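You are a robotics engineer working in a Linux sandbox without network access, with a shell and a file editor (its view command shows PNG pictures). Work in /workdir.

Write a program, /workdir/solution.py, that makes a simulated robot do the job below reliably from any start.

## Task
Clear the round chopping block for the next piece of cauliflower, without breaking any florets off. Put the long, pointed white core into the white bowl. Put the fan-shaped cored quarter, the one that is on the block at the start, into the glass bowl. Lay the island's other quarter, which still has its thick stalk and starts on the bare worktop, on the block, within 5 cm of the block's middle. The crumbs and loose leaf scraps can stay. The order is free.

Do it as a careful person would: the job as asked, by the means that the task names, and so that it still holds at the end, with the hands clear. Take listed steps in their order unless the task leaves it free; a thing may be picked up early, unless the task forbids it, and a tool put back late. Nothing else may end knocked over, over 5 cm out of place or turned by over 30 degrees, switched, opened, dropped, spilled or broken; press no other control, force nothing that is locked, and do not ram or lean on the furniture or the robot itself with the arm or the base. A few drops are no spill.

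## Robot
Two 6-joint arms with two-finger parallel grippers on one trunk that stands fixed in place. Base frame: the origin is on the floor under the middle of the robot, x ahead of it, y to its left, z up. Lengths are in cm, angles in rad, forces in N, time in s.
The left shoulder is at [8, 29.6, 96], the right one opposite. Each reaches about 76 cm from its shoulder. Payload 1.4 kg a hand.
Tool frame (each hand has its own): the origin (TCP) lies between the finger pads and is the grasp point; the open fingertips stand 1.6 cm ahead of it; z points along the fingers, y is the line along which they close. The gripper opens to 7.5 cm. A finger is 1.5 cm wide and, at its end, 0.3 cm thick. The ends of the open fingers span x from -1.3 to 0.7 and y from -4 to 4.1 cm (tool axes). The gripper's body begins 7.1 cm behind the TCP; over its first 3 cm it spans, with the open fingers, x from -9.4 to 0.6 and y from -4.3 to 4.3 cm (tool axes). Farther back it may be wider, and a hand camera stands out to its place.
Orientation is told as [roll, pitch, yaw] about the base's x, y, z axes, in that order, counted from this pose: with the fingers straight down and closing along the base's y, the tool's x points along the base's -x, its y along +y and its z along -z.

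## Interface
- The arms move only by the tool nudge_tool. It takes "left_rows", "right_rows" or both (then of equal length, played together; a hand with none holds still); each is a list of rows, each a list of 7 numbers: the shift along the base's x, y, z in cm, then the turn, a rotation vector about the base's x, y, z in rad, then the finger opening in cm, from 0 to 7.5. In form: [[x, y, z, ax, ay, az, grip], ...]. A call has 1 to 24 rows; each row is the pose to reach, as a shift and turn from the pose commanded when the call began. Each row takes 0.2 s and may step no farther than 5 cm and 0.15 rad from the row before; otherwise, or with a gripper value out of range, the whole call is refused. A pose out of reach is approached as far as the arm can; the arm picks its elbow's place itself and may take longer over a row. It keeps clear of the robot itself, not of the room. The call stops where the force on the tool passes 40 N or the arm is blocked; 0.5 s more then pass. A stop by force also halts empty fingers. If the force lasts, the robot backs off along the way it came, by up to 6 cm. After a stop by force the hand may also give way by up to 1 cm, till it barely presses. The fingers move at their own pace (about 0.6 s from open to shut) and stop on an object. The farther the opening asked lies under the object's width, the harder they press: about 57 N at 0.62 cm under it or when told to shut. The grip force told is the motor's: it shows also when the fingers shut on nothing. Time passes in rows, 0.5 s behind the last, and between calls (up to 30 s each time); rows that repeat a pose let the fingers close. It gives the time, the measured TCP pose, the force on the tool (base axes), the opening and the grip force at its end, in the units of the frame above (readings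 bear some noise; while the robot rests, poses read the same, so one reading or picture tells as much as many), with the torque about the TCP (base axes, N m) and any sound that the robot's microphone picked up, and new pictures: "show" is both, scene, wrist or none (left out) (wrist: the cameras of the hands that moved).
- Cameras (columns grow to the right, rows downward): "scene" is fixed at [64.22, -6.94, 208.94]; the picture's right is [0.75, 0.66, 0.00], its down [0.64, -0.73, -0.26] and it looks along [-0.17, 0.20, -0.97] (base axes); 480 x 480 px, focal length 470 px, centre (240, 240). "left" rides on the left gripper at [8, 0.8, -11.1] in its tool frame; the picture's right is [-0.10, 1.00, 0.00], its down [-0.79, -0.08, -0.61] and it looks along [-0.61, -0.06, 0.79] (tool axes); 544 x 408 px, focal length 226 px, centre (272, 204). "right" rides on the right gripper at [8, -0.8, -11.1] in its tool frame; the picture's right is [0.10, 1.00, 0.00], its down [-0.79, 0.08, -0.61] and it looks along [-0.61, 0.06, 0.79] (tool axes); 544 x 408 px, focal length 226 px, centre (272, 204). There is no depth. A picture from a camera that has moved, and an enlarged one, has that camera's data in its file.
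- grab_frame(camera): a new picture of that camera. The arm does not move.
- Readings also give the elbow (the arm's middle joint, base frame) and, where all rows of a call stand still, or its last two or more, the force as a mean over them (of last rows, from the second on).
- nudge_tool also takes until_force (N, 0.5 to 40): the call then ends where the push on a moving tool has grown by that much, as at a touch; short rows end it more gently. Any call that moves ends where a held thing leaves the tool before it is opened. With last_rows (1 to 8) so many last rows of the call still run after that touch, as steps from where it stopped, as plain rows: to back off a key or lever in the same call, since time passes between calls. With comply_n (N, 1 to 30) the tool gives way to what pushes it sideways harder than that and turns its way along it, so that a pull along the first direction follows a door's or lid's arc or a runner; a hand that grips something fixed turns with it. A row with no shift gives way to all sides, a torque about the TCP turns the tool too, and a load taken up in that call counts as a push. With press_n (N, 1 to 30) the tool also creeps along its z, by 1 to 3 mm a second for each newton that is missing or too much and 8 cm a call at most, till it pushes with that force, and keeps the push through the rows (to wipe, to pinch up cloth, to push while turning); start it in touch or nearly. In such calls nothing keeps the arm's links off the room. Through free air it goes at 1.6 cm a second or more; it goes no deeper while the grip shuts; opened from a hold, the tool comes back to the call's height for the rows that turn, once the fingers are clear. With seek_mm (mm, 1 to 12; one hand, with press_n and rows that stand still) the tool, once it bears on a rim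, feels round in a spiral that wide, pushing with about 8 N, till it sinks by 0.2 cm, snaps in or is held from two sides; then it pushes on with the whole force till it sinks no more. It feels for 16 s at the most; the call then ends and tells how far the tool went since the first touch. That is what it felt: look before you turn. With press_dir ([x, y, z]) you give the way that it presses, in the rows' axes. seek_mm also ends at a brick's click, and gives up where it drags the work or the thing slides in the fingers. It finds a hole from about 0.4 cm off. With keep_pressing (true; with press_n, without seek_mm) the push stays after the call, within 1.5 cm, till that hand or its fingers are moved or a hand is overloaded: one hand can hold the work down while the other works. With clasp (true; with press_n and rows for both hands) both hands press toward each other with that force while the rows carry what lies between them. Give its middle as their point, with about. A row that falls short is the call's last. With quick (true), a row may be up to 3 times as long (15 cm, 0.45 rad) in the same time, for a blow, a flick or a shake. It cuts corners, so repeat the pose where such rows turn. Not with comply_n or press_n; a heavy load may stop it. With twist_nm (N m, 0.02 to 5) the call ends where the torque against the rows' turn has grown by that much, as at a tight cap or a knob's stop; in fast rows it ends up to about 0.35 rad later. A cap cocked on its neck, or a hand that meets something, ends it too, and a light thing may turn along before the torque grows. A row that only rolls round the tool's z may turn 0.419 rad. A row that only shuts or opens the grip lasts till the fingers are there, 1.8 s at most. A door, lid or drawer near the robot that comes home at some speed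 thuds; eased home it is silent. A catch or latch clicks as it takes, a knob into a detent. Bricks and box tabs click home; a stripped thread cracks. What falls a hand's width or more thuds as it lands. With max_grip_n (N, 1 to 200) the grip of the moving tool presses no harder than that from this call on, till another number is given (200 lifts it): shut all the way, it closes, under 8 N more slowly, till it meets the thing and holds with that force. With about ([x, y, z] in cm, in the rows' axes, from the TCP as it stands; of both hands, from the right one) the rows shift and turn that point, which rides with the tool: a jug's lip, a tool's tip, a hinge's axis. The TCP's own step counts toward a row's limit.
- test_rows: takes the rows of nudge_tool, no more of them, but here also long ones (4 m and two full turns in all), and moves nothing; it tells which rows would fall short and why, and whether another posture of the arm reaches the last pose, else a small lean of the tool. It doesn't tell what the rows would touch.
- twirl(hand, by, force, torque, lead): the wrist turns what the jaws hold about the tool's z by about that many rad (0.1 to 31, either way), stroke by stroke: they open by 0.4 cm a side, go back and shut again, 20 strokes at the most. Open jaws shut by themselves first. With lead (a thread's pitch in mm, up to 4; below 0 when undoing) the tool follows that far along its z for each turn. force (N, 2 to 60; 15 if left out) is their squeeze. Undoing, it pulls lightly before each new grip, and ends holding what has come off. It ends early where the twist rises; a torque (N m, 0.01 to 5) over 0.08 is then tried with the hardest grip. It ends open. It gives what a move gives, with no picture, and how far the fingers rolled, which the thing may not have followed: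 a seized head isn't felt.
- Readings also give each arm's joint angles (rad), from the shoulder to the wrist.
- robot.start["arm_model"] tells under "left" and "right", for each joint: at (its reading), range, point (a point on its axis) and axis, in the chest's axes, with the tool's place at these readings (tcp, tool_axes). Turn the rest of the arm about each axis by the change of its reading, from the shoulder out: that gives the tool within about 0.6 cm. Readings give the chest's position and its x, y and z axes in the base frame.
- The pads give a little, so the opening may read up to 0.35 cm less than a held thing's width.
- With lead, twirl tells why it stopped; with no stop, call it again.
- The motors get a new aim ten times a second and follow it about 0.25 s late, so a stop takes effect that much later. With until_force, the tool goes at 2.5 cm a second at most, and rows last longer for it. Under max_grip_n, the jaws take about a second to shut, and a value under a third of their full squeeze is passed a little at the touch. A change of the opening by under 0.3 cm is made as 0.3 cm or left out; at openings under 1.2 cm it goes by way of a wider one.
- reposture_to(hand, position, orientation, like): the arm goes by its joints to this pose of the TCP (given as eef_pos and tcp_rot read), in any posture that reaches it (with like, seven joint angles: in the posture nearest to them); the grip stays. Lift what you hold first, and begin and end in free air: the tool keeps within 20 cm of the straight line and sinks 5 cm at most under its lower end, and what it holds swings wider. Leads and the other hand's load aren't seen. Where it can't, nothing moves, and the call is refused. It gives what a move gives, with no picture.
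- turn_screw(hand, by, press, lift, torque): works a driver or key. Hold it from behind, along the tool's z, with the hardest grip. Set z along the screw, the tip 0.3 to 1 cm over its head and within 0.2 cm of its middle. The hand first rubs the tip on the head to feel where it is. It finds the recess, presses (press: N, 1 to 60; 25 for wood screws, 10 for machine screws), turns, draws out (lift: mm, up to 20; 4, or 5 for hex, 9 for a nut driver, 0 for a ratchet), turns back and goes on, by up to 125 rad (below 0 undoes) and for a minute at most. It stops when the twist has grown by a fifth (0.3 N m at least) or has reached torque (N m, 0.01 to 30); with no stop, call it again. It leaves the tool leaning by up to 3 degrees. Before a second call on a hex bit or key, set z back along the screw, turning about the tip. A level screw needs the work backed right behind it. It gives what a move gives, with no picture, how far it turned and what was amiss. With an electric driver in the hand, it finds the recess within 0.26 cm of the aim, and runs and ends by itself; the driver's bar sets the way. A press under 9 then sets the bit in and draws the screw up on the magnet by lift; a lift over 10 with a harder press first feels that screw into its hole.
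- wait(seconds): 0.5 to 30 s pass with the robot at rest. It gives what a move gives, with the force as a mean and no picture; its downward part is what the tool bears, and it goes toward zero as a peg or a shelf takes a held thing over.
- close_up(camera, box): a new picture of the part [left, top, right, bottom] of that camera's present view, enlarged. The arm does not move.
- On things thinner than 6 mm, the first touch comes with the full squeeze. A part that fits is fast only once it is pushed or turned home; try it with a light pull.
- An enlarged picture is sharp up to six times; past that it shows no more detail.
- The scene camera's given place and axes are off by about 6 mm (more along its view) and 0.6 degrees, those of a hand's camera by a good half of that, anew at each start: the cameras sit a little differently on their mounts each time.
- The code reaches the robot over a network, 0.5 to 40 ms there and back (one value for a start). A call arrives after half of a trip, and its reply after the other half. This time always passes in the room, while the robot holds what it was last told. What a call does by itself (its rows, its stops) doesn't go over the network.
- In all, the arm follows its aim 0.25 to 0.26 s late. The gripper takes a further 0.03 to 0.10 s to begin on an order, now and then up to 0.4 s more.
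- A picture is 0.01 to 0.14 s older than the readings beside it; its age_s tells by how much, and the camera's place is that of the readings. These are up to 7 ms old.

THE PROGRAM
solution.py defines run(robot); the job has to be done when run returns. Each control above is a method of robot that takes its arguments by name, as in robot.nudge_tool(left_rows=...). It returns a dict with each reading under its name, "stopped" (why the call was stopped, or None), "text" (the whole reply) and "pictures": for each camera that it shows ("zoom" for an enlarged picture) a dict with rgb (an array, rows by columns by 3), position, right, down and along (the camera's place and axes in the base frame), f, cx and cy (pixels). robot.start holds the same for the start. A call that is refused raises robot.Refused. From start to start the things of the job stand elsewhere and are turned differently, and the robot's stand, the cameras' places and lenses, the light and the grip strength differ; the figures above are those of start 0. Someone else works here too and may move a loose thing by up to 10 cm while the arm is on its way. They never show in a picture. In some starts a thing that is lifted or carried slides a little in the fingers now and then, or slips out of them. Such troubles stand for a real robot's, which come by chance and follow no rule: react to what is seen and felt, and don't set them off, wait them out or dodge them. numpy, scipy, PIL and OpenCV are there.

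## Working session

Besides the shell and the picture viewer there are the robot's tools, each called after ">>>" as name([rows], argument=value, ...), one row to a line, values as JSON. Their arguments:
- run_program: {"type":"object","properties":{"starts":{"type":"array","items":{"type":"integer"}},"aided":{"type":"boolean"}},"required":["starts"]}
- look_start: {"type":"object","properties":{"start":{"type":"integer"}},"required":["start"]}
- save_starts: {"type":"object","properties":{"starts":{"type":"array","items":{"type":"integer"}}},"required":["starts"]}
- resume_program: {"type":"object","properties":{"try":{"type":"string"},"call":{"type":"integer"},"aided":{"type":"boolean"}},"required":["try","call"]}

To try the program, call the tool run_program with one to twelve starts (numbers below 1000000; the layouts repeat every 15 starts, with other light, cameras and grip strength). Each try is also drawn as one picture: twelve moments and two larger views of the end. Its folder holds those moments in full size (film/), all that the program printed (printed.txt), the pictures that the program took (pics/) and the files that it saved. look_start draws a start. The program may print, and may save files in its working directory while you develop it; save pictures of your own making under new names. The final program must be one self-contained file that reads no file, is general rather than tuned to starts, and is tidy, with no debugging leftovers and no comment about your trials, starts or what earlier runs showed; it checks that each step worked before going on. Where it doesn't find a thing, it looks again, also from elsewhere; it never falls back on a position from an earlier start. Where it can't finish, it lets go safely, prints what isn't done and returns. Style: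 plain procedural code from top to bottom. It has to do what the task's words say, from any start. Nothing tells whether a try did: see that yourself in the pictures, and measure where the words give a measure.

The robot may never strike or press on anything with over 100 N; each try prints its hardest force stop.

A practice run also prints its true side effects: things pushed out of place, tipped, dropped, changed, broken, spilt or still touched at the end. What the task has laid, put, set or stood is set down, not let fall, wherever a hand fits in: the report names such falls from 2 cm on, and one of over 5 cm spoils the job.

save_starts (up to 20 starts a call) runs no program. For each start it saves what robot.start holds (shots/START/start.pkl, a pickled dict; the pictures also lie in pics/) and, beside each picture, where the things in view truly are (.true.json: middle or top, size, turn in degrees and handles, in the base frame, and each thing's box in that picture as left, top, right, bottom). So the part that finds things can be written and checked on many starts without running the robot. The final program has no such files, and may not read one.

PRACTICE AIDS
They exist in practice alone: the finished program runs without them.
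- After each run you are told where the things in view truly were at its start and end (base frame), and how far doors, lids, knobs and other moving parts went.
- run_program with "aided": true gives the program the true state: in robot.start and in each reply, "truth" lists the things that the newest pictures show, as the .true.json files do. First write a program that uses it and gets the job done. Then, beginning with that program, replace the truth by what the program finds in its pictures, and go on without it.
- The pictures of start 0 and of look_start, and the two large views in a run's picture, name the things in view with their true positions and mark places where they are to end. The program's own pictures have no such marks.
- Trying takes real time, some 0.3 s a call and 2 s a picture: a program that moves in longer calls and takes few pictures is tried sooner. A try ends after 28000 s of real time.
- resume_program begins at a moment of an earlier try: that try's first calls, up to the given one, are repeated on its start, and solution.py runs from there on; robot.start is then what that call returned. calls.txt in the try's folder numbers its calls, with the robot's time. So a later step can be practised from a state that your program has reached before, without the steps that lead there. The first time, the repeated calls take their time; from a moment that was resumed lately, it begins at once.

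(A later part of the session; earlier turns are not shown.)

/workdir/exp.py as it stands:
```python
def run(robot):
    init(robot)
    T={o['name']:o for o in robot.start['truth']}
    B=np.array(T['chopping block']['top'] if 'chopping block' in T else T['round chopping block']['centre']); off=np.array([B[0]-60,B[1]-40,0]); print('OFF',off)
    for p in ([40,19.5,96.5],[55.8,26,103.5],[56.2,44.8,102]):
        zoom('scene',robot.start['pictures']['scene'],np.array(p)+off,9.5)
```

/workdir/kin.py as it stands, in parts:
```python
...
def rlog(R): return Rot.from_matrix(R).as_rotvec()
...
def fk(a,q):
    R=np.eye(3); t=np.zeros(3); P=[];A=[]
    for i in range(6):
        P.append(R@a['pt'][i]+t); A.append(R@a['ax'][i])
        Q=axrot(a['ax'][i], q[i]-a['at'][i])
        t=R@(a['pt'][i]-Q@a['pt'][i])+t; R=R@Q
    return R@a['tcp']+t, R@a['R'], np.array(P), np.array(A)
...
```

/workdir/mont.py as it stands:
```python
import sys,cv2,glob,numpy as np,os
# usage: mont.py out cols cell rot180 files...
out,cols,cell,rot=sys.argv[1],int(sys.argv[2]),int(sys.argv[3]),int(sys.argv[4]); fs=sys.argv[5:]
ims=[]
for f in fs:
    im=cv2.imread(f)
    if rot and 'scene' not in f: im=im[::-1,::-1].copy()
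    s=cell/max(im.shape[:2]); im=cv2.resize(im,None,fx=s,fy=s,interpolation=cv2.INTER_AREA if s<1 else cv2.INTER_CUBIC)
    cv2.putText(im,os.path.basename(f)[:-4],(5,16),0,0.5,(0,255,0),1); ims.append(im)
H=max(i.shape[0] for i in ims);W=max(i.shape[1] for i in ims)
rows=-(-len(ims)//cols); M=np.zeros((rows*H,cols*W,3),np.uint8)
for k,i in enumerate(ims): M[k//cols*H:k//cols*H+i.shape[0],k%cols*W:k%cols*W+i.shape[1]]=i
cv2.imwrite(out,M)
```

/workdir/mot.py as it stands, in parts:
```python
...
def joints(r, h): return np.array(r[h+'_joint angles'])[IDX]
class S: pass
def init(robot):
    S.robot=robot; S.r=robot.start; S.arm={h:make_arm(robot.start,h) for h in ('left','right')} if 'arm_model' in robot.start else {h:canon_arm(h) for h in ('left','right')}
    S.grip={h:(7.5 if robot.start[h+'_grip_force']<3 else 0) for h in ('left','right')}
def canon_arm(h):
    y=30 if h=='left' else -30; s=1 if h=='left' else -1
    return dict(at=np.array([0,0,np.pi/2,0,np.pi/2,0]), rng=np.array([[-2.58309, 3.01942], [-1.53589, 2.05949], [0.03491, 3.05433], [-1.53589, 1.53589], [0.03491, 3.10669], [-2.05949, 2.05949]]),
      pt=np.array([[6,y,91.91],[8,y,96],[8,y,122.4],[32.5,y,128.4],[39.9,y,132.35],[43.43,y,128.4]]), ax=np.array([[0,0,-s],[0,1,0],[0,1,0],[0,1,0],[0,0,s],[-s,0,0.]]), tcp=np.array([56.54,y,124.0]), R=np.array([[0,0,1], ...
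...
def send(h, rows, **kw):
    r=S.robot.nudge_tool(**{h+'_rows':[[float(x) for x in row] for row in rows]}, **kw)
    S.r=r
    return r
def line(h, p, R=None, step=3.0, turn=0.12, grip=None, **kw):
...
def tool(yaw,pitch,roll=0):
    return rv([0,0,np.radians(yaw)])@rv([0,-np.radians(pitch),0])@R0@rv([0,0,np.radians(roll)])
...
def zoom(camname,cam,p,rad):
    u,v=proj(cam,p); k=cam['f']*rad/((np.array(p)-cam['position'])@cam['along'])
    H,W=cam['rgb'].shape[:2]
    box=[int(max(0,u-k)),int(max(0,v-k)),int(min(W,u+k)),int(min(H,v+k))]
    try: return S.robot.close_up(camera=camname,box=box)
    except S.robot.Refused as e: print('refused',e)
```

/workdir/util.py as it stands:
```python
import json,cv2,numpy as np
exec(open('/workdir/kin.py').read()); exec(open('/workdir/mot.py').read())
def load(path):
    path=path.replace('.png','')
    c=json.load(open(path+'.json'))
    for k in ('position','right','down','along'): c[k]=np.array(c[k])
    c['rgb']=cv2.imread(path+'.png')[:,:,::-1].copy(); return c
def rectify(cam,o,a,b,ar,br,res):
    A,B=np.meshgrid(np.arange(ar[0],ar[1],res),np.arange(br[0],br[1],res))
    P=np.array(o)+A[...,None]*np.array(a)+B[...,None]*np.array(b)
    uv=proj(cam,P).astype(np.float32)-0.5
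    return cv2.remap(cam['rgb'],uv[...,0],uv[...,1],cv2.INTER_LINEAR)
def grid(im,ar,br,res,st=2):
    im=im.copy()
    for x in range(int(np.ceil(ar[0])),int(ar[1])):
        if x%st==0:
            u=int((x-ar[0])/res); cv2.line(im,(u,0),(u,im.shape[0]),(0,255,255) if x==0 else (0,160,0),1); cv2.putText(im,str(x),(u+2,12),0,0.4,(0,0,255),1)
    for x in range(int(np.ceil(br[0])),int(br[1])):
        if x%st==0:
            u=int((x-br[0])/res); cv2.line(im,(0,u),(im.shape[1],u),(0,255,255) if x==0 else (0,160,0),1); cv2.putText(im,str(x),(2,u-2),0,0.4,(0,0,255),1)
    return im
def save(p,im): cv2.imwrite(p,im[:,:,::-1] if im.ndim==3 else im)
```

>>> run_program(starts=[1,3,4,5,6,7,11,12,13,14,16,19], aided=true)

```text
start 1: the program ran to its end; ended at 0 s after 3 calls; force stops 0; side effects: none; picture: runs/005_start1/film.png
truly, at the start (base frame, cm): cauliflower core middle [56.2, 44.8, 102.0], turned 90.0 degrees; white bowl middle [70.0, 8.0, 95.9], turned 90.0 degrees; cored cauliflower quarter middle [55.4, 26.8, 105.4], turned 90.0 degrees; glass bowl middle [45.6, -4.5, 96.1], turned 76.0 degrees; cauliflower quarter middle [40.0, 18.9, 98.4], turned -90.0 degrees; chopping block top [60.0, 40.0, 99.2], turned 90.0 degrees; small leaf scrap middle [49.2, 37.6, 99.5], turned 90.0 degrees; cauliflower floret middle [39.6, 24.4, 95.1], turned -90.0 degrees; green leaf scrap middle [48.8, 32.9, 99.7], turned 90.0 degrees; cauliflower floret middle [37.3, 21.0, 94.0], turned -90.0 degrees; cauliflower floret middle [42.3, 21.4, 93.9], turned -90.0 degrees; cauliflower floret middle [37.2, 17.4, 94.4], turned -90.0 degrees; cauliflower floret middle [52.5, 28.6, 104.6], turned 90.0 degrees; cauliflower floret middle [37.8, 16.0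, 96.5], turned -90.0 degrees; cauliflower floret middle [42.8, 17.6, 94.2], turned -90.0 degrees; cauliflower floret middle [53.5, 27.0, 102.0], turned 90.0 degrees
truly, at the end (base frame, cm): cauliflower core middle [56.2, 44.8, 102.0], turned 90.0 degrees; white bowl middle [70.0, 8.0, 95.9], turned 90.0 degrees; cored cauliflower quarter middle [55.4, 26.8, 105.4], turned 90.0 degrees; glass bowl middle [45.6, -4.5, 96.1], turned 76.0 degrees; cauliflower quarter middle [40.0, 18.9, 98.4], turned -90.0 degrees; chopping block top [60.0, 40.0, 99.2], turned 90.0 degrees; small leaf scrap middle [49.2, 37.6, 99.5], turned 90.0 degrees; cauliflower floret middle [39.6, 24.4, 95.1], turned -90.0 degrees; green leaf scrap middle [48.8, 32.9, 99.7], turned 90.0 degrees; cauliflower floret middle [37.3, 21.0, 94.0], turned -90.0 degrees; cauliflower floret middle [42.3, 21.4, 93.9], turned -90.0 degrees; cauliflower crumb middle [56.2, 51.4, 99.3], turned 90.0 degrees; cauliflower floret middle [37.2, 17.4, 94.4], turned -90.0 degrees; cauliflower floret middle [52.5, 28.6, 104.6], turned 90.0 degrees; cauliflower floret middle [37.8, 16.0, 96.5], turned -90.0 degrees; cauliflower floret middle [42.8, 17.6, 94.2], turned -90.0 degrees
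OFF [0. 0. 0.]

start 3: the program ran to its end; ended at 0 s after 3 calls; force stops 0; side effects: none; picture: runs/005_start3/film.png
truly, at the start (base frame, cm): cauliflower core middle [56.2, 44.8, 102.0], turned 90.0 degrees; white bowl middle [70.0, 8.0, 95.9], turned 90.0 degrees; cored cauliflower quarter middle [55.4, 26.8, 105.4], turned 90.0 degrees; glass bowl middle [45.2, 1.5, 96.1], turned -86.0 degrees; cauliflower quarter middle [40.0, 18.9, 98.4], turned -90.0 degrees; chopping block top [60.0, 40.0, 99.2], turned 90.0 degrees; small leaf scrap middle [49.2, 37.6, 99.5], turned 90.0 degrees; cauliflower floret middle [39.6, 24.4, 95.1], turned -90.0 degrees; green leaf scrap middle [48.8, 32.9, 99.7], turned 90.0 degrees; cauliflower floret middle [37.3, 21.0, 94.0], turned -90.0 degrees; cauliflower floret middle [42.3, 21.4, 93.9], turned -90.0 degrees; cauliflower floret middle [37.2, 17.4, 94.4], turned -90.0 degrees; cauliflower floret middle [52.5, 28.6, 104.6], turned 90.0 degrees; cauliflower floret middle [37.8, 16.0, 96.5], turned -90.0 degrees; cauliflower floret middle [42.8, 17.6, 94.2], turned -90.0 degrees; cauliflower floret middle [53.5, 27.0, 102.0], turned 90.0 degrees
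truly, at the end (base frame, cm): cauliflower core middle [56.2, 44.8, 102.0], turned 90.0 degrees; white bowl middle [70.0, 8.0, 95.9], turned 90.0 degrees; cored cauliflower quarter middle [55.4, 26.8, 105.4], turned 90.0 degrees; glass bowl middle [45.2, 1.5, 96.1], turned -86.0 degrees; cauliflower quarter middle [40.0, 18.9, 98.4], turned -90.0 degrees; chopping block top [60.0, 40.0, 99.2], turned 90.0 degrees; small leaf scrap middle [49.2, 37.6, 99.5], turned 90.0 degrees; cauliflower floret middle [39.6, 24.4, 95.1], turned -90.0 degrees; green leaf scrap middle [48.8, 32.9, 99.7], turned 90.0 degrees; cauliflower floret middle [37.3, 21.0, 94.0], turned -90.0 degrees; cauliflower floret middle [42.3, 21.4, 93.9], turned -90.0 degrees; cauliflower crumb middle [56.2, 51.4, 99.3], turned 90.0 degrees; cauliflower floret middle [37.2, 17.4, 94.4], turned -90.0 degrees; cauliflower floret middle [52.5, 28.6, 104.6], turned 90.0 degrees; cauliflower floret middle [37.8, 16.0, 96.5], turned -90.0 degrees; cauliflower floret middle [42.8, 17.6, 94.2], turned -90.0 degrees
OFF [0. 0. 0.]

start 4: the program ran to its end; ended at 0 s after 3 calls; force stops 0; side effects: none; picture: runs/005_start4/film.png
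truly, at the start (base frame, cm): cauliflower core middle [56.2, 44.8, 102.0], turned 90.0 degrees; white bowl middle [70.0, 8.0, 95.9], turned 90.0 degrees; cored cauliflower quarter middle [55.4, 26.8, 105.4], turned 90.0 degrees; glass bowl middle [42.6, -3.2, 96.1], turned -48.0 degrees; cauliflower quarter middle [40.0, 18.9, 98.4], turned -90.0 degrees; chopping block top [60.0, 40.0, 99.2], turned 90.0 degrees; small leaf scrap middle [49.2, 37.6, 99.5], turned 90.0 degrees; cauliflower floret middle [39.6, 24.4, 95.1], turned -90.0 degrees; green leaf scrap middle [48.8, 32.9, 99.7], turned 90.0 degrees; cauliflower floret middle [37.3, 21.0, 94.0], turned -90.0 degrees; cauliflower floret middle [42.3, 21.4, 93.9], turned -90.0 degrees; cauliflower floret middle [37.2, 17.4, 94.4], turned -90.0 degrees; cauliflower floret middle [52.5, 28.6, 104.6], turned 90.0 degrees; cauliflower floret middle [37.8, 16.0, 96.5], turned -90.0 degrees; cauliflower floret middle [42.8, 17.6, 94.2], turned -90.0 degrees; cauliflower floret middle [53.5, 27.0, 102.0], turned 90.0 degrees
truly, at the end (base frame, cm): cauliflower core middle [56.2, 44.8, 102.0], turned 90.0 degrees; white bowl middle [70.0, 8.0, 95.9], turned 90.0 degrees; cored cauliflower quarter middle [55.4, 26.8, 105.4], turned 90.0 degrees; glass bowl middle [42.6, -3.2, 96.1], turned -48.0 degrees; cauliflower quarter middle [40.0, 18.9, 98.4], turned -90.0 degrees; chopping block top [60.0, 40.0, 99.2], turned 90.0 degrees; small leaf scrap middle [49.2, 37.6, 99.5], turned 90.0 degrees; cauliflower floret middle [39.6, 24.4, 95.1], turned -90.0 degrees; green leaf scrap middle [48.8, 32.9, 99.7], turned 90.0 degrees; cauliflower floret middle [37.3, 21.0, 94.0], turned -90.0 degrees; cauliflower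 crumb middle [56.2, 51.4, 99.3], turned 90.0 degrees; cauliflower floret middle [42.3, 21.4, 93.9], turned -90.0 degrees; cauliflower floret middle [37.2, 17.4, 94.4], turned -90.0 degrees; cauliflower floret middle [52.5, 28.6, 104.6], turned 90.0 degrees; cauliflower floret middle [37.8, 16.0, 96.5], turned -90.0 degrees; cauliflower floret middle [42.8, 17.6, 94.2], turned -90.0 degrees
OFF [0. 0. 0.]

start 5: the program ran to its end; ended at 0 s after 3 calls; force stops 0; side effects: none; picture: runs/005_start5/film.png
truly, at the start (base frame, cm): cauliflower core middle [56.2, 4.8, 102.0], turned 90.0 degrees; white bowl middle [70.0, -32.0, 95.9], turned 90.0 degrees; cored cauliflower quarter middle [55.4, -13.2, 105.4], turned 90.0 degrees; glass bowl middle [45.5, -51.4, 96.1], turned -13.0 degrees; cauliflower quarter middle [40.0, -21.1, 98.4], turned -90.0 degrees; chopping block top [60.0, 0.0, 99.2], turned 90.0 degrees; cauliflower floret middle [37.8, -24.0, 96.5], turned -90.0 degrees; cauliflower leaf middle [42.7, -24.8, 96.7], turned -90.0 degrees; cauliflower floret middle [37.2, -22.6, 94.4], turned -90.0 degrees; cauliflower floret middle [42.6, -23.6, 96.4], turned -90.0 degrees; cauliflower floret middle [42.8, -22.4, 94.2], turned -90.0 degrees; cauliflower floret middle [37.3, -19.0, 94.0], turned -90.0 degrees; cauliflower floret middle [42.3, -18.6, 93.9], turned -90.0 degrees; cauliflower floret middle [39.6, -15.6, 95.1], turned -90.0 degrees; east island top drawer middle [55.2, 25.0, 76.2], slid to 0.0 (shut 0.0, open 42.0); small leaf scrap middle [49.2, -2.4, 99.5], turned 90.0 degrees
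truly, at the end (base frame, cm): cauliflower core middle [56.2, 4.8, 102.0], turned 90.0 degrees; white bowl middle [70.0, -32.0, 95.9], turned 90.0 degrees; cored cauliflower quarter middle [55.4, -13.2, 105.4], turned 90.0 degrees; glass bowl middle [45.5, -51.4, 96.1], turned -13.0 degrees; cauliflower quarter middle [40.0, -21.1, 98.4], turned -90.0 degrees; chopping block top [60.0, 0.0, 99.2], turned 90.0 degrees; cauliflower floret middle [37.8, -24.0, 96.5], turned -90.0 degrees; cauliflower leaf middle [42.7, -24.8, 96.7], turned -90.0 degrees; cauliflower floret middle [37.2, -22.6, 94.4], turned -90.0 degrees; cauliflower floret middle [42.6, -23.6, 96.4], turned -90.0 degrees; cauliflower crumb middle [56.2, 11.4, 99.3], turned 90.0 degrees; cauliflower floret middle [42.8, -22.4, 94.2], turned -90.0 degrees; cauliflower floret middle [37.3, -19.0, 94.0], turned -90.0 degrees; cauliflower floret middle [42.3, -18.6, 93.9], turned -90.0 degrees; cauliflower floret middle [39.6, -15.6, 95.1], turned -90.0 degrees; east island top drawer middle [55.2, 25.0, 76.2], slid to 0.0 (shut 0.0, open 42.0)
truly, parts that move: east island top drawer slides from 0 (shut) to 420 (open) mm: 0 at the start, 0 to 0 on the way, 0 at the end
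OFF [  0. -40.   0.]

start 6: the program ran to its end; ended at 0 s after 3 calls; force stops 0; side effects: none; picture: runs/005_start6/film.png
truly, at the start (base frame, cm): cauliflower core middle [61.2, 29.8, 102.0], turned 90.0 degrees; white bowl middle [75.0, -7.0, 95.9], turned 90.0 degrees; cored cauliflower quarter middle [60.4, 11.8, 105.4], turned 90.0 degrees; glass bowl middle [51.6, -14.5, 96.1], turned 7.0 degrees; cauliflower quarter middle [45.0, 3.9, 98.4], turned -90.0 degrees; chopping block top [65.0, 25.0, 99.2], turned 90.0 degrees; cauliflower floret middle [44.6, 9.4, 95.1], turned -90.0 degrees; small leaf scrap middle [54.2, 22.6, 99.5], turned 90.0 degrees; cauliflower floret middle [42.3, 6.0, 94.0], turned -90.0 degrees; green leaf scrap middle [53.8, 17.9, 99.7], turned 90.0 degrees; cauliflower floret middle [47.3, 6.4, 93.9], turned -90.0 degrees; cauliflower floret middle [42.2, 2.4, 94.4], turned -90.0 degrees; cauliflower floret middle [47.8, 2.6, 94.2], turned -90.0 degrees; cauliflower floret middle [42.8, 1.0, 96.5], turned -90.0 degrees; cauliflower floret middle [47.6, 1.4, 96.4], turned -90.0 degrees; cauliflower leaf middle [47.7, 0.2, 96.7], turned -90.0 degrees
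truly, at the end (base frame, cm): cauliflower core middle [61.2, 29.8, 102.0], turned 90.0 degrees; white bowl middle [75.0, -7.0, 95.9], turned 90.0 degrees; cored cauliflower quarter middle [60.4, 11.8, 105.4], turned 90.0 degrees; glass bowl middle [51.6, -14.5, 96.1], turned 7.0 degrees; cauliflower quarter middle [45.0, 3.9, 98.4], turned -90.0 degrees; chopping block top [65.0, 25.0, 99.2], turned 90.0 degrees; cauliflower floret middle [44.6, 9.4, 95.1], turned -90.0 degrees; small leaf scrap middle [54.2, 22.6, 99.5], turned 90.0 degrees; cauliflower floret middle [42.3, 6.0, 94.0], turned -90.0 degrees; green leaf scrap middle [53.8, 17.9, 99.7], turned 90.0 degrees; cauliflower floret middle [47.3, 6.4, 93.9], turned -90.0 degrees; cauliflower floret middle [42.2, 2.4, 94.4], turned -90.0 degrees; cauliflower floret middle [47.8, 2.6, 94.2], turned -90.0 degrees; cauliflower floret middle [42.8, 1.0, 96.5], turned -90.0 degrees; cauliflower crumb middle [61.2, 36.4, 99.3], turned 90.0 degrees; cauliflower floret middle [47.6, 1.4, 96.4], turned -90.0 degrees
OFF [  5. -15.   0.]

start 7: the program ran to its end; ended at 0 s after 3 calls; force stops 0; side effects: none; picture: runs/005_start7/film.png
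truly, at the start (base frame, cm): cauliflower core middle [56.2, 44.8, 102.0], turned 90.0 degrees; white bowl middle [70.0, 8.0, 95.9], turned 90.0 degrees; cored cauliflower quarter middle [55.4, 26.8, 105.4], turned 90.0 degrees; glass bowl middle [43.4, -6.5, 96.1], turned 163.0 degrees; cauliflower quarter middle [40.0, 18.9, 98.4], turned -90.0 degrees; chopping block top [60.0, 40.0, 99.2], turned 90.0 degrees; small leaf scrap middle [49.2, 37.6, 99.5], turned 90.0 degrees; cauliflower floret middle [39.6, 24.4, 95.1], turned -90.0 degrees; green leaf scrap middle [48.8, 32.9, 99.7], turned 90.0 degrees; cauliflower floret middle [37.3, 21.0, 94.0], turned -90.0 degrees; cauliflower floret middle [42.3, 21.4, 93.9], turned -90.0 degrees; cauliflower floret middle [37.2, 17.4, 94.4], turned -90.0 degrees; cauliflower floret middle [52.5, 28.6, 104.6], turned 90.0 degrees; cauliflower floret middle [37.8, 16.0, 96.5], turned -90.0 degrees; cauliflower floret middle [42.8, 17.6, 94.2], turned -90.0 degrees; cauliflower floret middle [53.5, 27.0, 102.0], turned 90.0 degrees
truly, at the end (base frame, cm): cauliflower core middle [56.2, 44.8, 102.0], turned 90.0 degrees; white bowl middle [70.0, 8.0, 95.9], turned 90.0 degrees; cored cauliflower quarter middle [55.4, 26.8, 105.4], turned 90.0 degrees; glass bowl middle [43.4, -6.5, 96.1], turned 163.0 degrees; cauliflower quarter middle [40.0, 18.9, 98.4], turned -90.0 degrees; chopping block top [60.0, 40.0, 99.2], turned 90.0 degrees; small leaf scrap middle [49.2, 37.6, 99.5], turned 90.0 degrees; cauliflower floret middle [39.6, 24.4, 95.1], turned -90.0 degrees; green leaf scrap middle [48.8, 32.9, 99.7], turned 90.0 degrees; cauliflower floret middle [37.3, 21.0, 94.0], turned -90.0 degrees; cauliflower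 floret middle [42.3, 21.4, 93.9], turned -90.0 degrees; cauliflower crumb middle [56.2, 51.4, 99.3], turned 90.0 degrees; cauliflower floret middle [37.2, 17.4, 94.4], turned -90.0 degrees; cauliflower floret middle [52.5, 28.6, 104.6], turned 90.0 degrees; cauliflower floret middle [37.8, 16.0, 96.5], turned -90.0 degrees; cauliflower floret middle [42.8, 17.6, 94.2], turned -90.0 degrees
OFF [0. 0. 0.]

start 11: the program ran to its end; ended at 0 s after 3 calls; force stops 0; side effects: none; picture: runs/005_start11/film.png
truly, at the start (base frame, cm): cauliflower core middle [61.2, 49.8, 102.0], turned 90.0 degrees; white bowl middle [75.0, 13.0, 95.9], turned 90.0 degrees; cored cauliflower quarter middle [60.4, 31.8, 105.4], turned 90.0 degrees; glass bowl middle [48.4, -4.8, 96.1], turned 93.0 degrees; cauliflower quarter middle [45.0, 23.9, 98.4], turned -90.0 degrees; chopping block top [65.0, 45.0, 99.2], turned 90.0 degrees; cauliflower floret middle [44.6, 29.4, 95.1], turned -90.0 degrees; cauliflower floret middle [42.3, 26.0, 94.0], turned -90.0 degrees; cauliflower floret middle [42.2, 22.4, 94.4], turned -90.0 degrees; cauliflower floret middle [47.3, 26.4, 93.9], turned -90.0 degrees; cauliflower floret middle [42.8, 21.0, 96.5], turned -90.0 degrees; cauliflower floret middle [47.8, 22.6, 94.2], turned -90.0 degrees; cauliflower floret middle [47.6, 21.4, 96.4], turned -90.0 degrees; green leaf scrap middle [53.8, 37.9, 99.7], turned 90.0 degrees; cauliflower leaf middle [47.7, 20.2, 96.7], turned -90.0 degrees; small leaf scrap middle [54.2, 42.6, 99.5], turned 90.0 degrees
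truly, at the end (base frame, cm): cauliflower core middle [61.2, 49.8, 102.0], turned 90.0 degrees; white bowl middle [75.0, 13.0, 95.9], turned 90.0 degrees; cored cauliflower quarter middle [60.4, 31.8, 105.4], turned 90.0 degrees; glass bowl middle [48.4, -4.8, 96.1], turned 93.0 degrees; cauliflower quarter middle [45.0, 23.9, 98.4], turned -90.0 degrees; chopping block top [65.0, 45.0, 99.2], turned 90.0 degrees; cauliflower floret middle [44.6, 29.4, 95.1], turned -90.0 degrees; cauliflower floret middle [42.3, 26.0, 94.0], turned -90.0 degrees; cauliflower floret middle [42.2, 22.4, 94.4], turned -90.0 degrees; cauliflower floret middle [47.3, 26.4, 93.9], turned -90.0 degrees; cauliflower floret middle [42.8, 21.0, 96.5], turned -90.0 degrees; cauliflower floret middle [47.8, 22.6, 94.2], turned -90.0 degrees; cauliflower floret middle [47.6, 21.4, 96.4], turned -90.0 degrees; green leaf scrap middle [53.8, 37.9, 99.7], turned 90.0 degrees; cauliflower leaf middle [47.7, 20.2, 96.7], turned -90.0 degrees; small leaf scrap middle [54.2, 42.6, 99.5], turned 90.0 degrees
OFF [5. 5. 0.]

start 12: the program ran to its end; ended at 0 s after 3 calls; force stops 0; side effects: none; picture: runs/005_start12/film.png
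truly, at the start (base frame, cm): cauliflower core middle [56.2, 44.8, 102.0], turned 90.0 degrees; white bowl middle [70.0, 8.0, 95.9], turned 90.0 degrees; cored cauliflower quarter middle [55.4, 26.8, 105.4], turned 90.0 degrees; glass bowl middle [44.4, -5.7, 96.1], turned -15.0 degrees; cauliflower quarter middle [40.0, 18.9, 98.4], turned -90.0 degrees; chopping block top [60.0, 40.0, 99.2], turned 90.0 degrees; small leaf scrap middle [49.2, 37.6, 99.5], turned 90.0 degrees; cauliflower floret middle [39.6, 24.4, 95.1], turned -90.0 degrees; green leaf scrap middle [48.8, 32.9, 99.7], turned 90.0 degrees; cauliflower floret middle [37.3, 21.0, 94.0], turned -90.0 degrees; cauliflower floret middle [42.3, 21.4, 93.9], turned -90.0 degrees; cauliflower floret middle [37.2, 17.4, 94.4], turned -90.0 degrees; cauliflower floret middle [52.5, 28.6, 104.6], turned 90.0 degrees; cauliflower floret middle [37.8, 16.0, 96.5], turned -90.0 degrees; cauliflower floret middle [42.8, 17.6, 94.2], turned -90.0 degrees; cauliflower floret middle [53.5, 27.0, 102.0], turned 90.0 degrees
truly, at the end (base frame, cm): cauliflower core middle [56.2, 44.8, 102.0], turned 90.0 degrees; white bowl middle [70.0, 8.0, 95.9], turned 90.0 degrees; cored cauliflower quarter middle [55.4, 26.8, 105.4], turned 90.0 degrees; glass bowl middle [44.4, -5.7, 96.1], turned -15.0 degrees; cauliflower quarter middle [40.0, 18.9, 98.4], turned -90.0 degrees; chopping block top [60.0, 40.0, 99.2], turned 90.0 degrees; small leaf scrap middle [49.2, 37.6, 99.5], turned 90.0 degrees; cauliflower floret middle [39.6, 24.4, 95.1], turned -90.0 degrees; green leaf scrap middle [48.8, 32.9, 99.7], turned 90.0 degrees; cauliflower floret middle [37.3, 21.0, 94.0], turned -90.0 degrees; cauliflower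 floret middle [42.3, 21.4, 93.9], turned -90.0 degrees; cauliflower crumb middle [56.2, 51.4, 99.3], turned 90.0 degrees; cauliflower floret middle [37.2, 17.4, 94.4], turned -90.0 degrees; cauliflower floret middle [52.5, 28.6, 104.6], turned 90.0 degrees; cauliflower floret middle [37.8, 16.0, 96.5], turned -90.0 degrees; cauliflower floret middle [42.8, 17.6, 94.2], turned -90.0 degrees
OFF [0. 0. 0.]

start 13: the program ran to its end; ended at 0 s after 3 calls; force stops 0; side effects: none; picture: runs/005_start13/film.png
truly, at the start (base frame, cm): cauliflower core middle [56.2, 44.8, 102.0], turned 90.0 degrees; white bowl middle [70.0, 8.0, 95.9], turned 90.0 degrees; cored cauliflower quarter middle [55.4, 26.8, 105.4], turned 90.0 degrees; glass bowl middle [42.7, -9.6, 96.1], turned 80.0 degrees; cauliflower quarter middle [40.0, 18.9, 98.4], turned -90.0 degrees; chopping block top [60.0, 40.0, 99.2], turned 90.0 degrees; small leaf scrap middle [49.2, 37.6, 99.5], turned 90.0 degrees; cauliflower floret middle [39.6, 24.4, 95.1], turned -90.0 degrees; green leaf scrap middle [48.8, 32.9, 99.7], turned 90.0 degrees; cauliflower floret middle [37.3, 21.0, 94.0], turned -90.0 degrees; cauliflower floret middle [42.3, 21.4, 93.9], turned -90.0 degrees; cauliflower floret middle [37.2, 17.4, 94.4], turned -90.0 degrees; cauliflower floret middle [52.5, 28.6, 104.6], turned 90.0 degrees; cauliflower floret middle [37.8, 16.0, 96.5], turned -90.0 degrees; cauliflower floret middle [42.8, 17.6, 94.2], turned -90.0 degrees; cauliflower floret middle [53.5, 27.0, 102.0], turned 90.0 degrees
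truly, at the end (base frame, cm): cauliflower core middle [56.2, 44.8, 102.0], turned 90.0 degrees; white bowl middle [70.0, 8.0, 95.9], turned 90.0 degrees; cored cauliflower quarter middle [55.4, 26.8, 105.4], turned 90.0 degrees; glass bowl middle [42.7, -9.6, 96.1], turned 80.0 degrees; cauliflower quarter middle [40.0, 18.9, 98.4], turned -90.0 degrees; chopping block top [60.0, 40.0, 99.2], turned 90.0 degrees; small leaf scrap middle [49.2, 37.6, 99.5], turned 90.0 degrees; cauliflower floret middle [39.6, 24.4, 95.1], turned -90.0 degrees; green leaf scrap middle [48.8, 32.9, 99.7], turned 90.0 degrees; cauliflower floret middle [37.3, 21.0, 94.0], turned -90.0 degrees; cauliflower floret middle [42.3, 21.4, 93.9], turned -90.0 degrees; cauliflower crumb middle [56.2, 51.4, 99.3], turned 90.0 degrees; cauliflower floret middle [37.2, 17.4, 94.4], turned -90.0 degrees; cauliflower floret middle [52.5, 28.6, 104.6], turned 90.0 degrees; cauliflower floret middle [37.8, 16.0, 96.5], turned -90.0 degrees; cauliflower floret middle [42.8, 17.6, 94.2], turned -90.0 degrees
OFF [0. 0. 0.]

start 14: the program ran to its end; ended at 0 s after 3 calls; force stops 0; side effects: none; picture: runs/005_start14/film.png
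truly, at the start (base frame, cm): cauliflower core middle [56.2, 14.8, 102.0], turned 90.0 degrees; white bowl middle [70.0, -22.0, 95.9], turned 90.0 degrees; cored cauliflower quarter middle [55.4, -3.2, 105.4], turned 90.0 degrees; glass bowl middle [45.0, -33.2, 96.1], turned 158.0 degrees; cauliflower quarter middle [40.0, -11.1, 98.4], turned -90.0 degrees; chopping block top [60.0, 10.0, 99.2], turned 90.0 degrees; small leaf scrap middle [49.2, 7.6, 99.5], turned 90.0 degrees; green leaf scrap middle [48.8, 2.9, 99.7], turned 90.0 degrees; round chopping block middle [60.0, 10.1, 95.3], turned 90.0 degrees; cauliflower floret middle [37.8, -14.0, 96.5], turned -90.0 degrees; east island top drawer middle [55.2, 35.0, 76.2], slid to 0.0 (shut 0.0, open 42.0); pale leaf rib middle [56.8, 4.3, 99.8], turned 90.0 degrees; cauliflower leaf middle [42.7, -14.8, 96.7], turned -90.0 degrees; cauliflower floret middle [39.6, -5.6, 95.1], turned -90.0 degrees; cauliflower floret middle [52.5, -1.4, 104.6], turned 90.0 degrees; cauliflower floret middle [37.2, -12.6, 94.4], turned -90.0 degrees
truly, at the end (base frame, cm): cauliflower core middle [56.2, 14.8, 102.0], turned 90.0 degrees; white bowl middle [70.0, -22.0, 95.9], turned 90.0 degrees; cored cauliflower quarter middle [55.4, -3.2, 105.4], turned 90.0 degrees; glass bowl middle [45.0, -33.2, 96.1], turned 158.0 degrees; cauliflower quarter middle [40.0, -11.1, 98.4], turned -90.0 degrees; chopping block top [60.0, 10.0, 99.2], turned 90.0 degrees; cauliflower crumb middle [56.2, 21.4, 99.3], turned 90.0 degrees; small leaf scrap middle [49.2, 7.6, 99.5], turned 90.0 degrees; green leaf scrap middle [48.8, 2.9, 99.7], turned 90.0 degrees; cauliflower crumb middle [59.9, 10.8, 99.3], turned 90.0 degrees;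 cauliflower crumb middle [62.9, 15.2, 99.4], turned 90.0 degrees; cauliflower crumb middle [58.4, 7.1, 99.4], turned 90.0 degrees; stalk sliver middle [61.9, 12.0, 99.3], turned 90.0 degrees; round chopping block middle [60.0, 10.1, 95.3], turned 90.0 degrees; cauliflower crumb middle [63.5, 14.5, 99.5], turned 90.0 degrees; cauliflower floret middle [37.8, -14.0, 96.5], turned -90.0 degrees
truly, parts that move: east island top drawer slides from 0 (shut) to 420 (open) mm: 0 at the start, 0 to 0 on the way, 0 at the end
OFF [  0. -30.   0.]

start 16: the program ran to its end; ended at 0 s after 3 calls; force stops 0; side effects: none; picture: runs/005_start16/film.png
truly, at the start (base frame, cm): cauliflower core middle [56.2, 44.8, 102.0], turned 90.0 degrees; white bowl middle [70.0, 8.0, 95.9], turned 90.0 degrees; cored cauliflower quarter middle [55.4, 26.8, 105.4], turned 90.0 degrees; glass bowl middle [45.6, -4.5, 96.1], turned 76.0 degrees; cauliflower quarter middle [40.0, 18.9, 98.4], turned -90.0 degrees; chopping block top [60.0, 40.0, 99.2], turned 90.0 degrees; small leaf scrap middle [49.2, 37.6, 99.5], turned 90.0 degrees; cauliflower floret middle [39.6, 24.4, 95.1], turned -90.0 degrees; green leaf scrap middle [48.8, 32.9, 99.7], turned 90.0 degrees; cauliflower floret middle [37.3, 21.0, 94.0], turned -90.0 degrees; cauliflower floret middle [42.3, 21.4, 93.9], turned -90.0 degrees; cauliflower floret middle [37.2, 17.4, 94.4], turned -90.0 degrees; cauliflower floret middle [52.5, 28.6, 104.6], turned 90.0 degrees; cauliflower floret middle [37.8, 16.0, 96.5], turned -90.0 degrees; cauliflower floret middle [42.8, 17.6, 94.2], turned -90.0 degrees; cauliflower floret middle [53.5, 27.0, 102.0], turned 90.0 degrees
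truly, at the end (base frame, cm): cauliflower core middle [56.2, 44.8, 102.0], turned 90.0 degrees; white bowl middle [70.0, 8.0, 95.9], turned 90.0 degrees; cored cauliflower quarter middle [55.4, 26.8, 105.4], turned 90.0 degrees; glass bowl middle [45.6, -4.5, 96.1], turned 76.0 degrees; cauliflower quarter middle [40.0, 18.9, 98.4], turned -90.0 degrees; chopping block top [60.0, 40.0, 99.2], turned 90.0 degrees; small leaf scrap middle [49.2, 37.6, 99.5], turned 90.0 degrees; cauliflower floret middle [39.6, 24.4, 95.1], turned -90.0 degrees; green leaf scrap middle [48.8, 32.9, 99.7], turned 90.0 degrees; cauliflower floret middle [37.3, 21.0, 94.0], turned -90.0 degrees; cauliflower floret middle [42.3, 21.4, 93.9], turned -90.0 degrees; cauliflower crumb middle [56.2, 51.4, 99.3], turned 90.0 degrees; cauliflower floret middle [37.2, 17.4, 94.4], turned -90.0 degrees; cauliflower floret middle [52.5, 28.6, 104.6], turned 90.0 degrees; cauliflower floret middle [37.8, 16.0, 96.5], turned -90.0 degrees; cauliflower floret middle [42.8, 17.6, 94.2], turned -90.0 degrees
OFF [0. 0. 0.]

start 19: the program ran to its end; ended at 0 s after 3 calls; force stops 0; side effects: none; picture: runs/005_start19/film.png
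truly, at the start (base frame, cm): cauliflower core middle [56.2, 44.8, 102.0], turned 90.0 degrees; white bowl middle [70.0, 8.0, 95.9], turned 90.0 degrees; cored cauliflower quarter middle [55.4, 26.8, 105.4], turned 90.0 degrees; glass bowl middle [42.6, -3.2, 96.1], turned -48.0 degrees; cauliflower quarter middle [40.0, 18.9, 98.4], turned -90.0 degrees; chopping block top [60.0, 40.0, 99.2], turned 90.0 degrees; small leaf scrap middle [49.2, 37.6, 99.5], turned 90.0 degrees; cauliflower floret middle [39.6, 24.4, 95.1], turned -90.0 degrees; green leaf scrap middle [48.8, 32.9, 99.7], turned 90.0 degrees; cauliflower floret middle [37.3, 21.0, 94.0], turned -90.0 degrees; cauliflower floret middle [42.3, 21.4, 93.9], turned -90.0 degrees; cauliflower floret middle [37.2, 17.4, 94.4], turned -90.0 degrees; cauliflower floret middle [52.5, 28.6, 104.6], turned 90.0 degrees; cauliflower floret middle [37.8, 16.0, 96.5], turned -90.0 degrees; cauliflower floret middle [42.8, 17.6, 94.2], turned -90.0 degrees; cauliflower floret middle [53.5, 27.0, 102.0], turned 90.0 degrees
truly, at the end (base frame, cm): cauliflower core middle [56.2, 44.8, 102.0], turned 90.0 degrees; white bowl middle [70.0, 8.0, 95.9], turned 90.0 degrees; cored cauliflower quarter middle [55.4, 26.8, 105.4], turned 90.0 degrees; glass bowl middle [42.6, -3.2, 96.1], turned -48.0 degrees; cauliflower quarter middle [40.0, 18.9, 98.4], turned -90.0 degrees; chopping block top [60.0, 40.0, 99.2], turned 90.0 degrees; small leaf scrap middle [49.2, 37.6, 99.5], turned 90.0 degrees; cauliflower floret middle [39.6, 24.4, 95.1], turned -90.0 degrees; green leaf scrap middle [48.8, 32.9, 99.7], turned 90.0 degrees; cauliflower floret middle [37.3, 21.0, 94.0], turned -90.0 degrees; cauliflower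 crumb middle [56.2, 51.4, 99.3], turned 90.0 degrees; cauliflower floret middle [42.3, 21.4, 93.9], turned -90.0 degrees; cauliflower floret middle [37.2, 17.4, 94.4], turned -90.0 degrees; cauliflower floret middle [52.5, 28.6, 104.6], turned 90.0 degrees; cauliflower floret middle [37.8, 16.0, 96.5], turned -90.0 degrees; cauliflower floret middle [42.8, 17.6, 94.2], turned -90.0 degrees
OFF [0. 0. 0.]
```

```bash
cd /workdir
cat > views.py <<'EOF'
from util import *
import pickle
def gpts(h,w=7.5):
    P=[]
    for s in (-1,1):
        for x,z,t in [(0.7,1.6,.3),(-.4,1.6,.3),(-3,-1,1),(0.7,-2,1.2),(-6,-3.8,2),(-9.4,-5.2,2.6),(0.7,-5.2,2.6),(-4.5,-5.2,2.6)]:
            P+= [(x,s*w/2,z),(x,s*(w/2+t),z)]
        for x in (-9.6,-4.5,.6): P+=[(x,s*4.4,-8.4),(x,0,-7)]
    for z in (-11,-14,-18,-22):
        for a in range(6): P.append((-4.45+3.3*np.cos(a),3.3*np.sin(a),z))
    y=.8 if h=='left' else -.8
    P+=[(2,y,-12),(5,y,-12),(9.9,y,-12),(8.4,y,-10.5),(8.4,y,-13.5)]
    return np.array(P)
def clear(P):
    def cyl(c,r,top): return np.maximum(np.hypot(P[:,0]-c[0],P[:,1]-c[1])-r,P[:,2]-top)
    d=[np.maximum(P[:,2]-91.4,30-P[:,0]),cyl((60,40),19,99.5),cyl((70,8),10.5,100.5),cyl((42.7,-9.6),10.5,101),cyl((40,20),7,101.5),cyl((56,26),7.5,107),cyl((56,45),6,105),np.maximum(P[:,0]-14,P[:,2]-100)]
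    return np.min(d)
CAM={'left':(np.array([8,.8,-11.1]),np.array([-.61,-.06,.79])),'right':(np.array([8,-.8,-11.1]),np.array([-.61,.06,.79]))}
rng=np.random.default_rng(0)
out={}
for h in ('left','right'):
    a=canon_arm(h); G=gpts(h); L=[]
    lo=np.array([-1.2,-.5,.1,-1.4,.2,-2]);hi=np.array([1.2,1.5,2.6,1.45,2.9,2])
    for i in range(150000):
        q=rng.uniform(lo,hi); p,R,P,A=fk(a,q)
        c=p+R@CAM[h][0]
        if c[2]>130 or c[2]<96 or p[2]<96: continue
        good=[]
        for n,o in (('Q',[40,19.5,96.5]),('C',[55.8,26,103.5]),('K',[56.2,44.8,102])):
            d=R.T@(np.array(o)-c); D=np.linalg.norm(d)
            al=CAM[h][1]; dn=np.array([-.79,0,-.61])
            if 14<D<30 and d@al>0 and abs(d[1])/(d@al)<.55 and -.5<d@dn/(d@al)<-.3: good.append((n,(c-o)/D,D))
        if not good: continue
        W=np.vstack([p+G@R.T,P[3:]-[0,0,4],(P[2]+P[3])/2-[0,0,4]])
        if clear(W)<3.5: continue
        L.append((q,good))
    out[h]=L; print(h,len(L))
pickle.dump(out,open('tmp/views.pkl','wb'))
for n in 'QCK':
    s=set()
    for h in out:
        for q,g in out[h]:
            for m,d,D in g:
                if m==n: s.add((int(np.degrees(np.arcsin(d[2]))//20*20),int(np.degrees(np.arctan2(d[1],d[0]))%360//30*30)))
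    print(n,sorted(s))
EOF
time python3 views.py
```

```text
left 142
right 35
Q [(0, 120), (0, 180), (0, 210), (0, 240), (20, 90), (20, 120), (20, 150), (20, 180), (20, 210), (20, 240), (20, 270), (20, 300), (40, 90), (40, 120), (40, 150), (40, 180), (40, 210), (40, 240), (40, 270), (60, 90), (60, 120), (60, 180), (60, 210)]
C [(-20, 150), (-20, 180), (-20, 210), (-20, 240), (0, 90), (0, 120), (0, 150), (0, 180), (0, 210), (0, 240), (20, 90), (20, 120), (20, 150), (20, 180), (20, 210), (20, 240), (20, 270), (40, 120), (40, 150), (40, 180), (40, 210), (40, 240), (60, 150), (60, 210)]
K [(-20, 120), (-20, 150), (0, 120), (0, 150), (0, 180), (0, 210), (20, 150), (20, 180), (20, 210), (20, 240), (40, 90), (40, 150), (40, 180), (40, 210), (60, 120), (60, 150), (60, 210)]
real	0m39.025s
user	0m38.709s
sys	0m0.071s
```

```bash
cd /workdir; cat > views2.py <<'EOF'
src=open('views.py').read().split("rng=np.random")[0]; exec(src)
out=pickle.load(open('tmp/views.pkl','rb'))
sel={'left':[], 'right':[]}
for n,N in (('Q',18),('C',20),('K',10)):
    c=[(h,q,d) for h in out for q,g in out[h] for m,d,D in g if m==n and d[2]>-0.1]
    D=np.array([x[2] for x in c]); ch=[int(np.argmin(D[:,2]))]
    while len(ch)<N: ch.append(int(np.argmin((D@D[ch].T).max(1))))
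    for i in ch: sel[c[i][0]].append((n,c[i][1]))
plan=[]
for h in sel:
    a=canon_arm(h);G=gpts(h)
    def ok(q0,q1):
        for t in np.linspace(0,1,25):
            p,R,P,A=fk(a,q0+t*(q1-q0))
            if clear(np.vstack([p+G@R.T,P[3:]-[0,0,4]]))<3: return False
        return True
    home=np.array([0,-.1,1.3,.6,1.57,0]); cur=home; plan.append((h,'',home)); L=sel[h]
    while L:
        L.sort(key=lambda x:np.abs(x[1]-cur).sum()); n,q=L.pop(0)
        if not ok(cur,q):
            if not(ok(cur,home) and ok(home,q)): print('skip');continue
            plan.append((h,'',home))
        plan.append((h,n,q));cur=q
    assert ok(cur,home)
    plan.append((h,'',home)); 
    if h=='left': plan.append((h,'',np.array([-.9,-.1,1.3,.6,1.57,0])))
open('exp.py','w').write('PLAN='+repr([(h,n,q.round(3).tolist()) for h,n,q in plan])+'''
def qmove(h,q1,**kw):
    a=S.arm[h]; q0=joints(S.r,h); q1=np.array(q1); n=2
    while True:
        path=[fk(a,q0+(q1-q0)*k/n)[:2] for k in range(n+1)]
        if max(max(np.linalg.norm(b[0]-c[0])/4,np.linalg.norm(rlog(b[1]@c[1].T))/0.14) for b,c in zip(path,path[1:]))<=1: break
        n+=1
    for i in range(0,n,20):
        p0,Ra=path[i]
        r=send(h,[np.r_[pp-p0,rlog(RR@Ra.T),S.grip[h]] for pp,RR in path[i+1:i+21]],**(kw if i+20>=n else {}))
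    return r
def run(robot):
    import pickle
    init(robot)
    line('right',(30,-42,108),tool(0,35))
    line('left',(26,46,112),tool(0,45))
    O=dict(Q=[40,19.5,96.5],C=[55.8,26,103.5],K=[56.2,44.8,102]); log=[]
    for h,n,q in PLAN:
        r=qmove(h,q)
        if n:
            robot.wait(seconds=0.5)
            f=robot.grab_frame(camera=h)
            z=zoom(h,f['pictures'][h],O[n],11)
            if z: log.append((h,n,f['pictures'][h],z['pictures']['zoom'],{k:v for k,v in r.items() if k.startswith(h)}))
    pickle.dump(log,open('log.pkl','wb'))
''')
print(len(plan))
EOF
python3 views2.py; cat kin.py mot.py exp.py > solution.py
```

```text
skip
skip
skip
skip
skip
skip
skip
skip
skip
skip
skip
skip
skip
skip
skip
skip
skip
skip
skip
skip
skipTraceback (most recent call last):
  File "/workdir/views2.py", line 24, in <module>
    assert ok(cur,home)
           ~~^^^^^^^^^^
AssertionError
```

>>> run_program(starts=[13])

```text
start 13: the program crashed; ended at 0 s after 0 calls; force stops 0; side effects: none; picture: runs/006_start13/film.png
truly, at the start (base frame, cm): cauliflower core middle [56.2, 44.8, 102.0], turned 90.0 degrees; white bowl middle [70.0, 8.0, 95.9], turned 90.0 degrees; cored cauliflower quarter middle [55.4, 26.8, 105.4], turned 90.0 degrees; glass bowl middle [42.7, -9.6, 96.1], turned 80.0 degrees; cauliflower quarter middle [40.0, 18.9, 98.4], turned -90.0 degrees; chopping block top [60.0, 40.0, 99.2], turned 90.0 degrees; small leaf scrap middle [49.2, 37.6, 99.5], turned 90.0 degrees; cauliflower floret middle [39.6, 24.4, 95.1], turned -90.0 degrees; green leaf scrap middle [48.8, 32.9, 99.7], turned 90.0 degrees; cauliflower floret middle [37.3, 21.0, 94.0], turned -90.0 degrees; cauliflower floret middle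 [42.3, 21.4, 93.9], turned -90.0 degrees; cauliflower floret middle [37.2, 17.4, 94.4], turned -90.0 degrees; cauliflower floret middle [52.5, 28.6, 104.6], turned 90.0 degrees; cauliflower floret middle [37.8, 16.0, 96.5], turned -90.0 degrees; cauliflower floret middle [42.8, 17.6, 94.2], turned -90.0 degrees; cauliflower floret middle [53.5, 27.0, 102.0], turned 90.0 degrees
truly, at the end (base frame, cm): cauliflower core middle [56.2, 44.8, 102.0], turned 90.0 degrees; white bowl middle [70.0, 8.0, 95.9], turned 90.0 degrees; cored cauliflower quarter middle [55.4, 26.8, 105.4], turned 90.0 degrees; glass bowl middle [42.7, -9.6, 96.1], turned 80.0 degrees; cauliflower quarter middle [40.0, 18.9, 98.4], turned -90.0 degrees; chopping block top [60.0, 40.0, 99.2], turned 90.0 degrees; small leaf scrap middle [49.2, 37.6, 99.5], turned 90.0 degrees; cauliflower floret middle [39.6, 24.4, 95.1], turned -90.0 degrees; green leaf scrap middle [48.8, 32.9, 99.7], turned 90.0 degrees; cauliflower floret middle [37.3, 21.0, 94.0], turned -90.0 degrees; cauliflower floret middle [42.3, 21.4, 93.9], turned -90.0 degrees; cauliflower floret middle [37.2, 17.4, 94.4], turned -90.0 degrees; cauliflower floret middle [52.5, 28.6, 104.6], turned 90.0 degrees; cauliflower floret middle [37.8, 16.0, 96.5], turned -90.0 degrees; cauliflower floret middle [42.8, 17.6, 94.2], turned -90.0 degrees; cauliflower floret middle [53.5, 27.0, 102.0], turned 90.0 degrees
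Traceback (most recent call last):
  File "solution.py", line 86, in run
    T={o['name']:o for o in robot.start['truth']}
                            ~~~~~~~~~~~^^^^^^^^^
KeyError: 'truth'
```

```bash
cd /workdir; sed -i 's/home=np.array(\[0,-.1,1.3,.6,1.57,0\])/home=np.array([0,-.1,1.0,.5,1.57,0])/; s/\[-.9,-.1,1.3,.6,1.57,0\]/[-.9,-.1,1.0,.5,1.57,0]/; s/<3: return False/<2.5: return False/' views2.py; python3 -c "
exec(open('views.py').read().split('rng=np.random')[0])
a=canon_arm('left');p,R,P,A=fk(a,np.array([0,-.1,1.0,.5,1.57,0]));print(p,R,P,clear(p+gpts('left')@R.T), clear(P[3:]))"; python3 views2.py && cat kin.py mot.py exp.py > solution.py
```

```text
[ 45.26430902  29.98674912 141.94754605] [[ 1.69967143e-01  7.84739942e-04  9.85449418e-01]
 [ 0.00000000e+00  9.99999683e-01 -7.96326711e-04]
 [-9.85449730e-01  1.35349376e-04  1.69967089e-01]] [[  6.          30.          91.91      ]
 [  8.          30.          96.        ]
 [  5.3643978   30.         122.26810996]
 [ 20.82624728  30.         142.19751564]
 [ 27.44720506  30.         147.34779893]
 [ 31.59721172  29.99718897 144.05525633]] 23.152096934865625 35.19751564373607
63
```

>>> run_program(starts=[13], aided=true)

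```text
start 13: the program ran to its end; ended at 219 s after 213 calls; force stops 0; side effects: none; picture: runs/007_start13/film.png
truly, at the start (base frame, cm): cauliflower core middle [56.2, 44.8, 102.0], turned 90.0 degrees; white bowl middle [70.0, 8.0, 95.9], turned 90.0 degrees; cored cauliflower quarter middle [55.4, 26.8, 105.4], turned 90.0 degrees; glass bowl middle [42.7, -9.6, 96.1], turned 80.0 degrees; cauliflower quarter middle [40.0, 18.9, 98.4], turned -90.0 degrees; chopping block top [60.0, 40.0, 99.2], turned 90.0 degrees; small leaf scrap middle [49.2, 37.6, 99.5], turned 90.0 degrees; cauliflower floret middle [39.6, 24.4, 95.1], turned -90.0 degrees; green leaf scrap middle [48.8, 32.9, 99.7], turned 90.0 degrees; cauliflower floret middle [37.3, 21.0, 94.0], turned -90.0 degrees; cauliflower floret middle [42.3, 21.4, 93.9], turned -90.0 degrees; cauliflower floret middle [37.2, 17.4, 94.4], turned -90.0 degrees; cauliflower floret middle [52.5, 28.6, 104.6], turned 90.0 degrees; cauliflower floret middle [37.8, 16.0, 96.5], turned -90.0 degrees; cauliflower floret middle [42.8, 17.6, 94.2], turned -90.0 degrees; cauliflower floret middle [53.5, 27.0, 102.0], turned 90.0 degrees
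truly, at the end (base frame, cm): cauliflower core middle [56.2, 44.8, 102.0], turned 90.0 degrees; white bowl middle [70.0, 8.0, 95.9], turned 90.0 degrees; cored cauliflower quarter middle [55.4, 26.8, 105.4], turned 90.0 degrees; glass bowl middle [42.7, -9.6, 96.1], turned 80.0 degrees; cauliflower quarter middle [40.0, 18.9, 98.4], turned -90.0 degrees; chopping block top [60.0, 40.0, 99.2], turned 90.0 degrees
```

```bash
cd /workdir; ls runs/007_start13 ; python3 - <<'EOF'
import pickle,cv2,numpy as np
L=pickle.load(open('runs/007_start13/log.pkl','rb'))
ims=[cv2.resize(l[3]['rgb'][::-1,::-1],(240,180),interpolation=cv2.INTER_AREA) for l in L]
for i,m in enumerate(ims): cv2.putText(m,f'{i}{L[i][1]}',(3,14),0,.5,(0,255,0),1)
while len(ims)%7: ims.append(ims[0]*0)
cv2.imwrite('tmp/a.png',np.vstack([np.hstack(ims[i:i+7]) for i in range(0,len(ims),7)])[:,:,::-1])
print(L[0][3]['rgb'].shape, L[0][3]['f'])
EOF
```

```text
calls.txt
film
film.png
log.pkl
pics
printed.txt
solution.py
(408, 544, 3) 489.8
```

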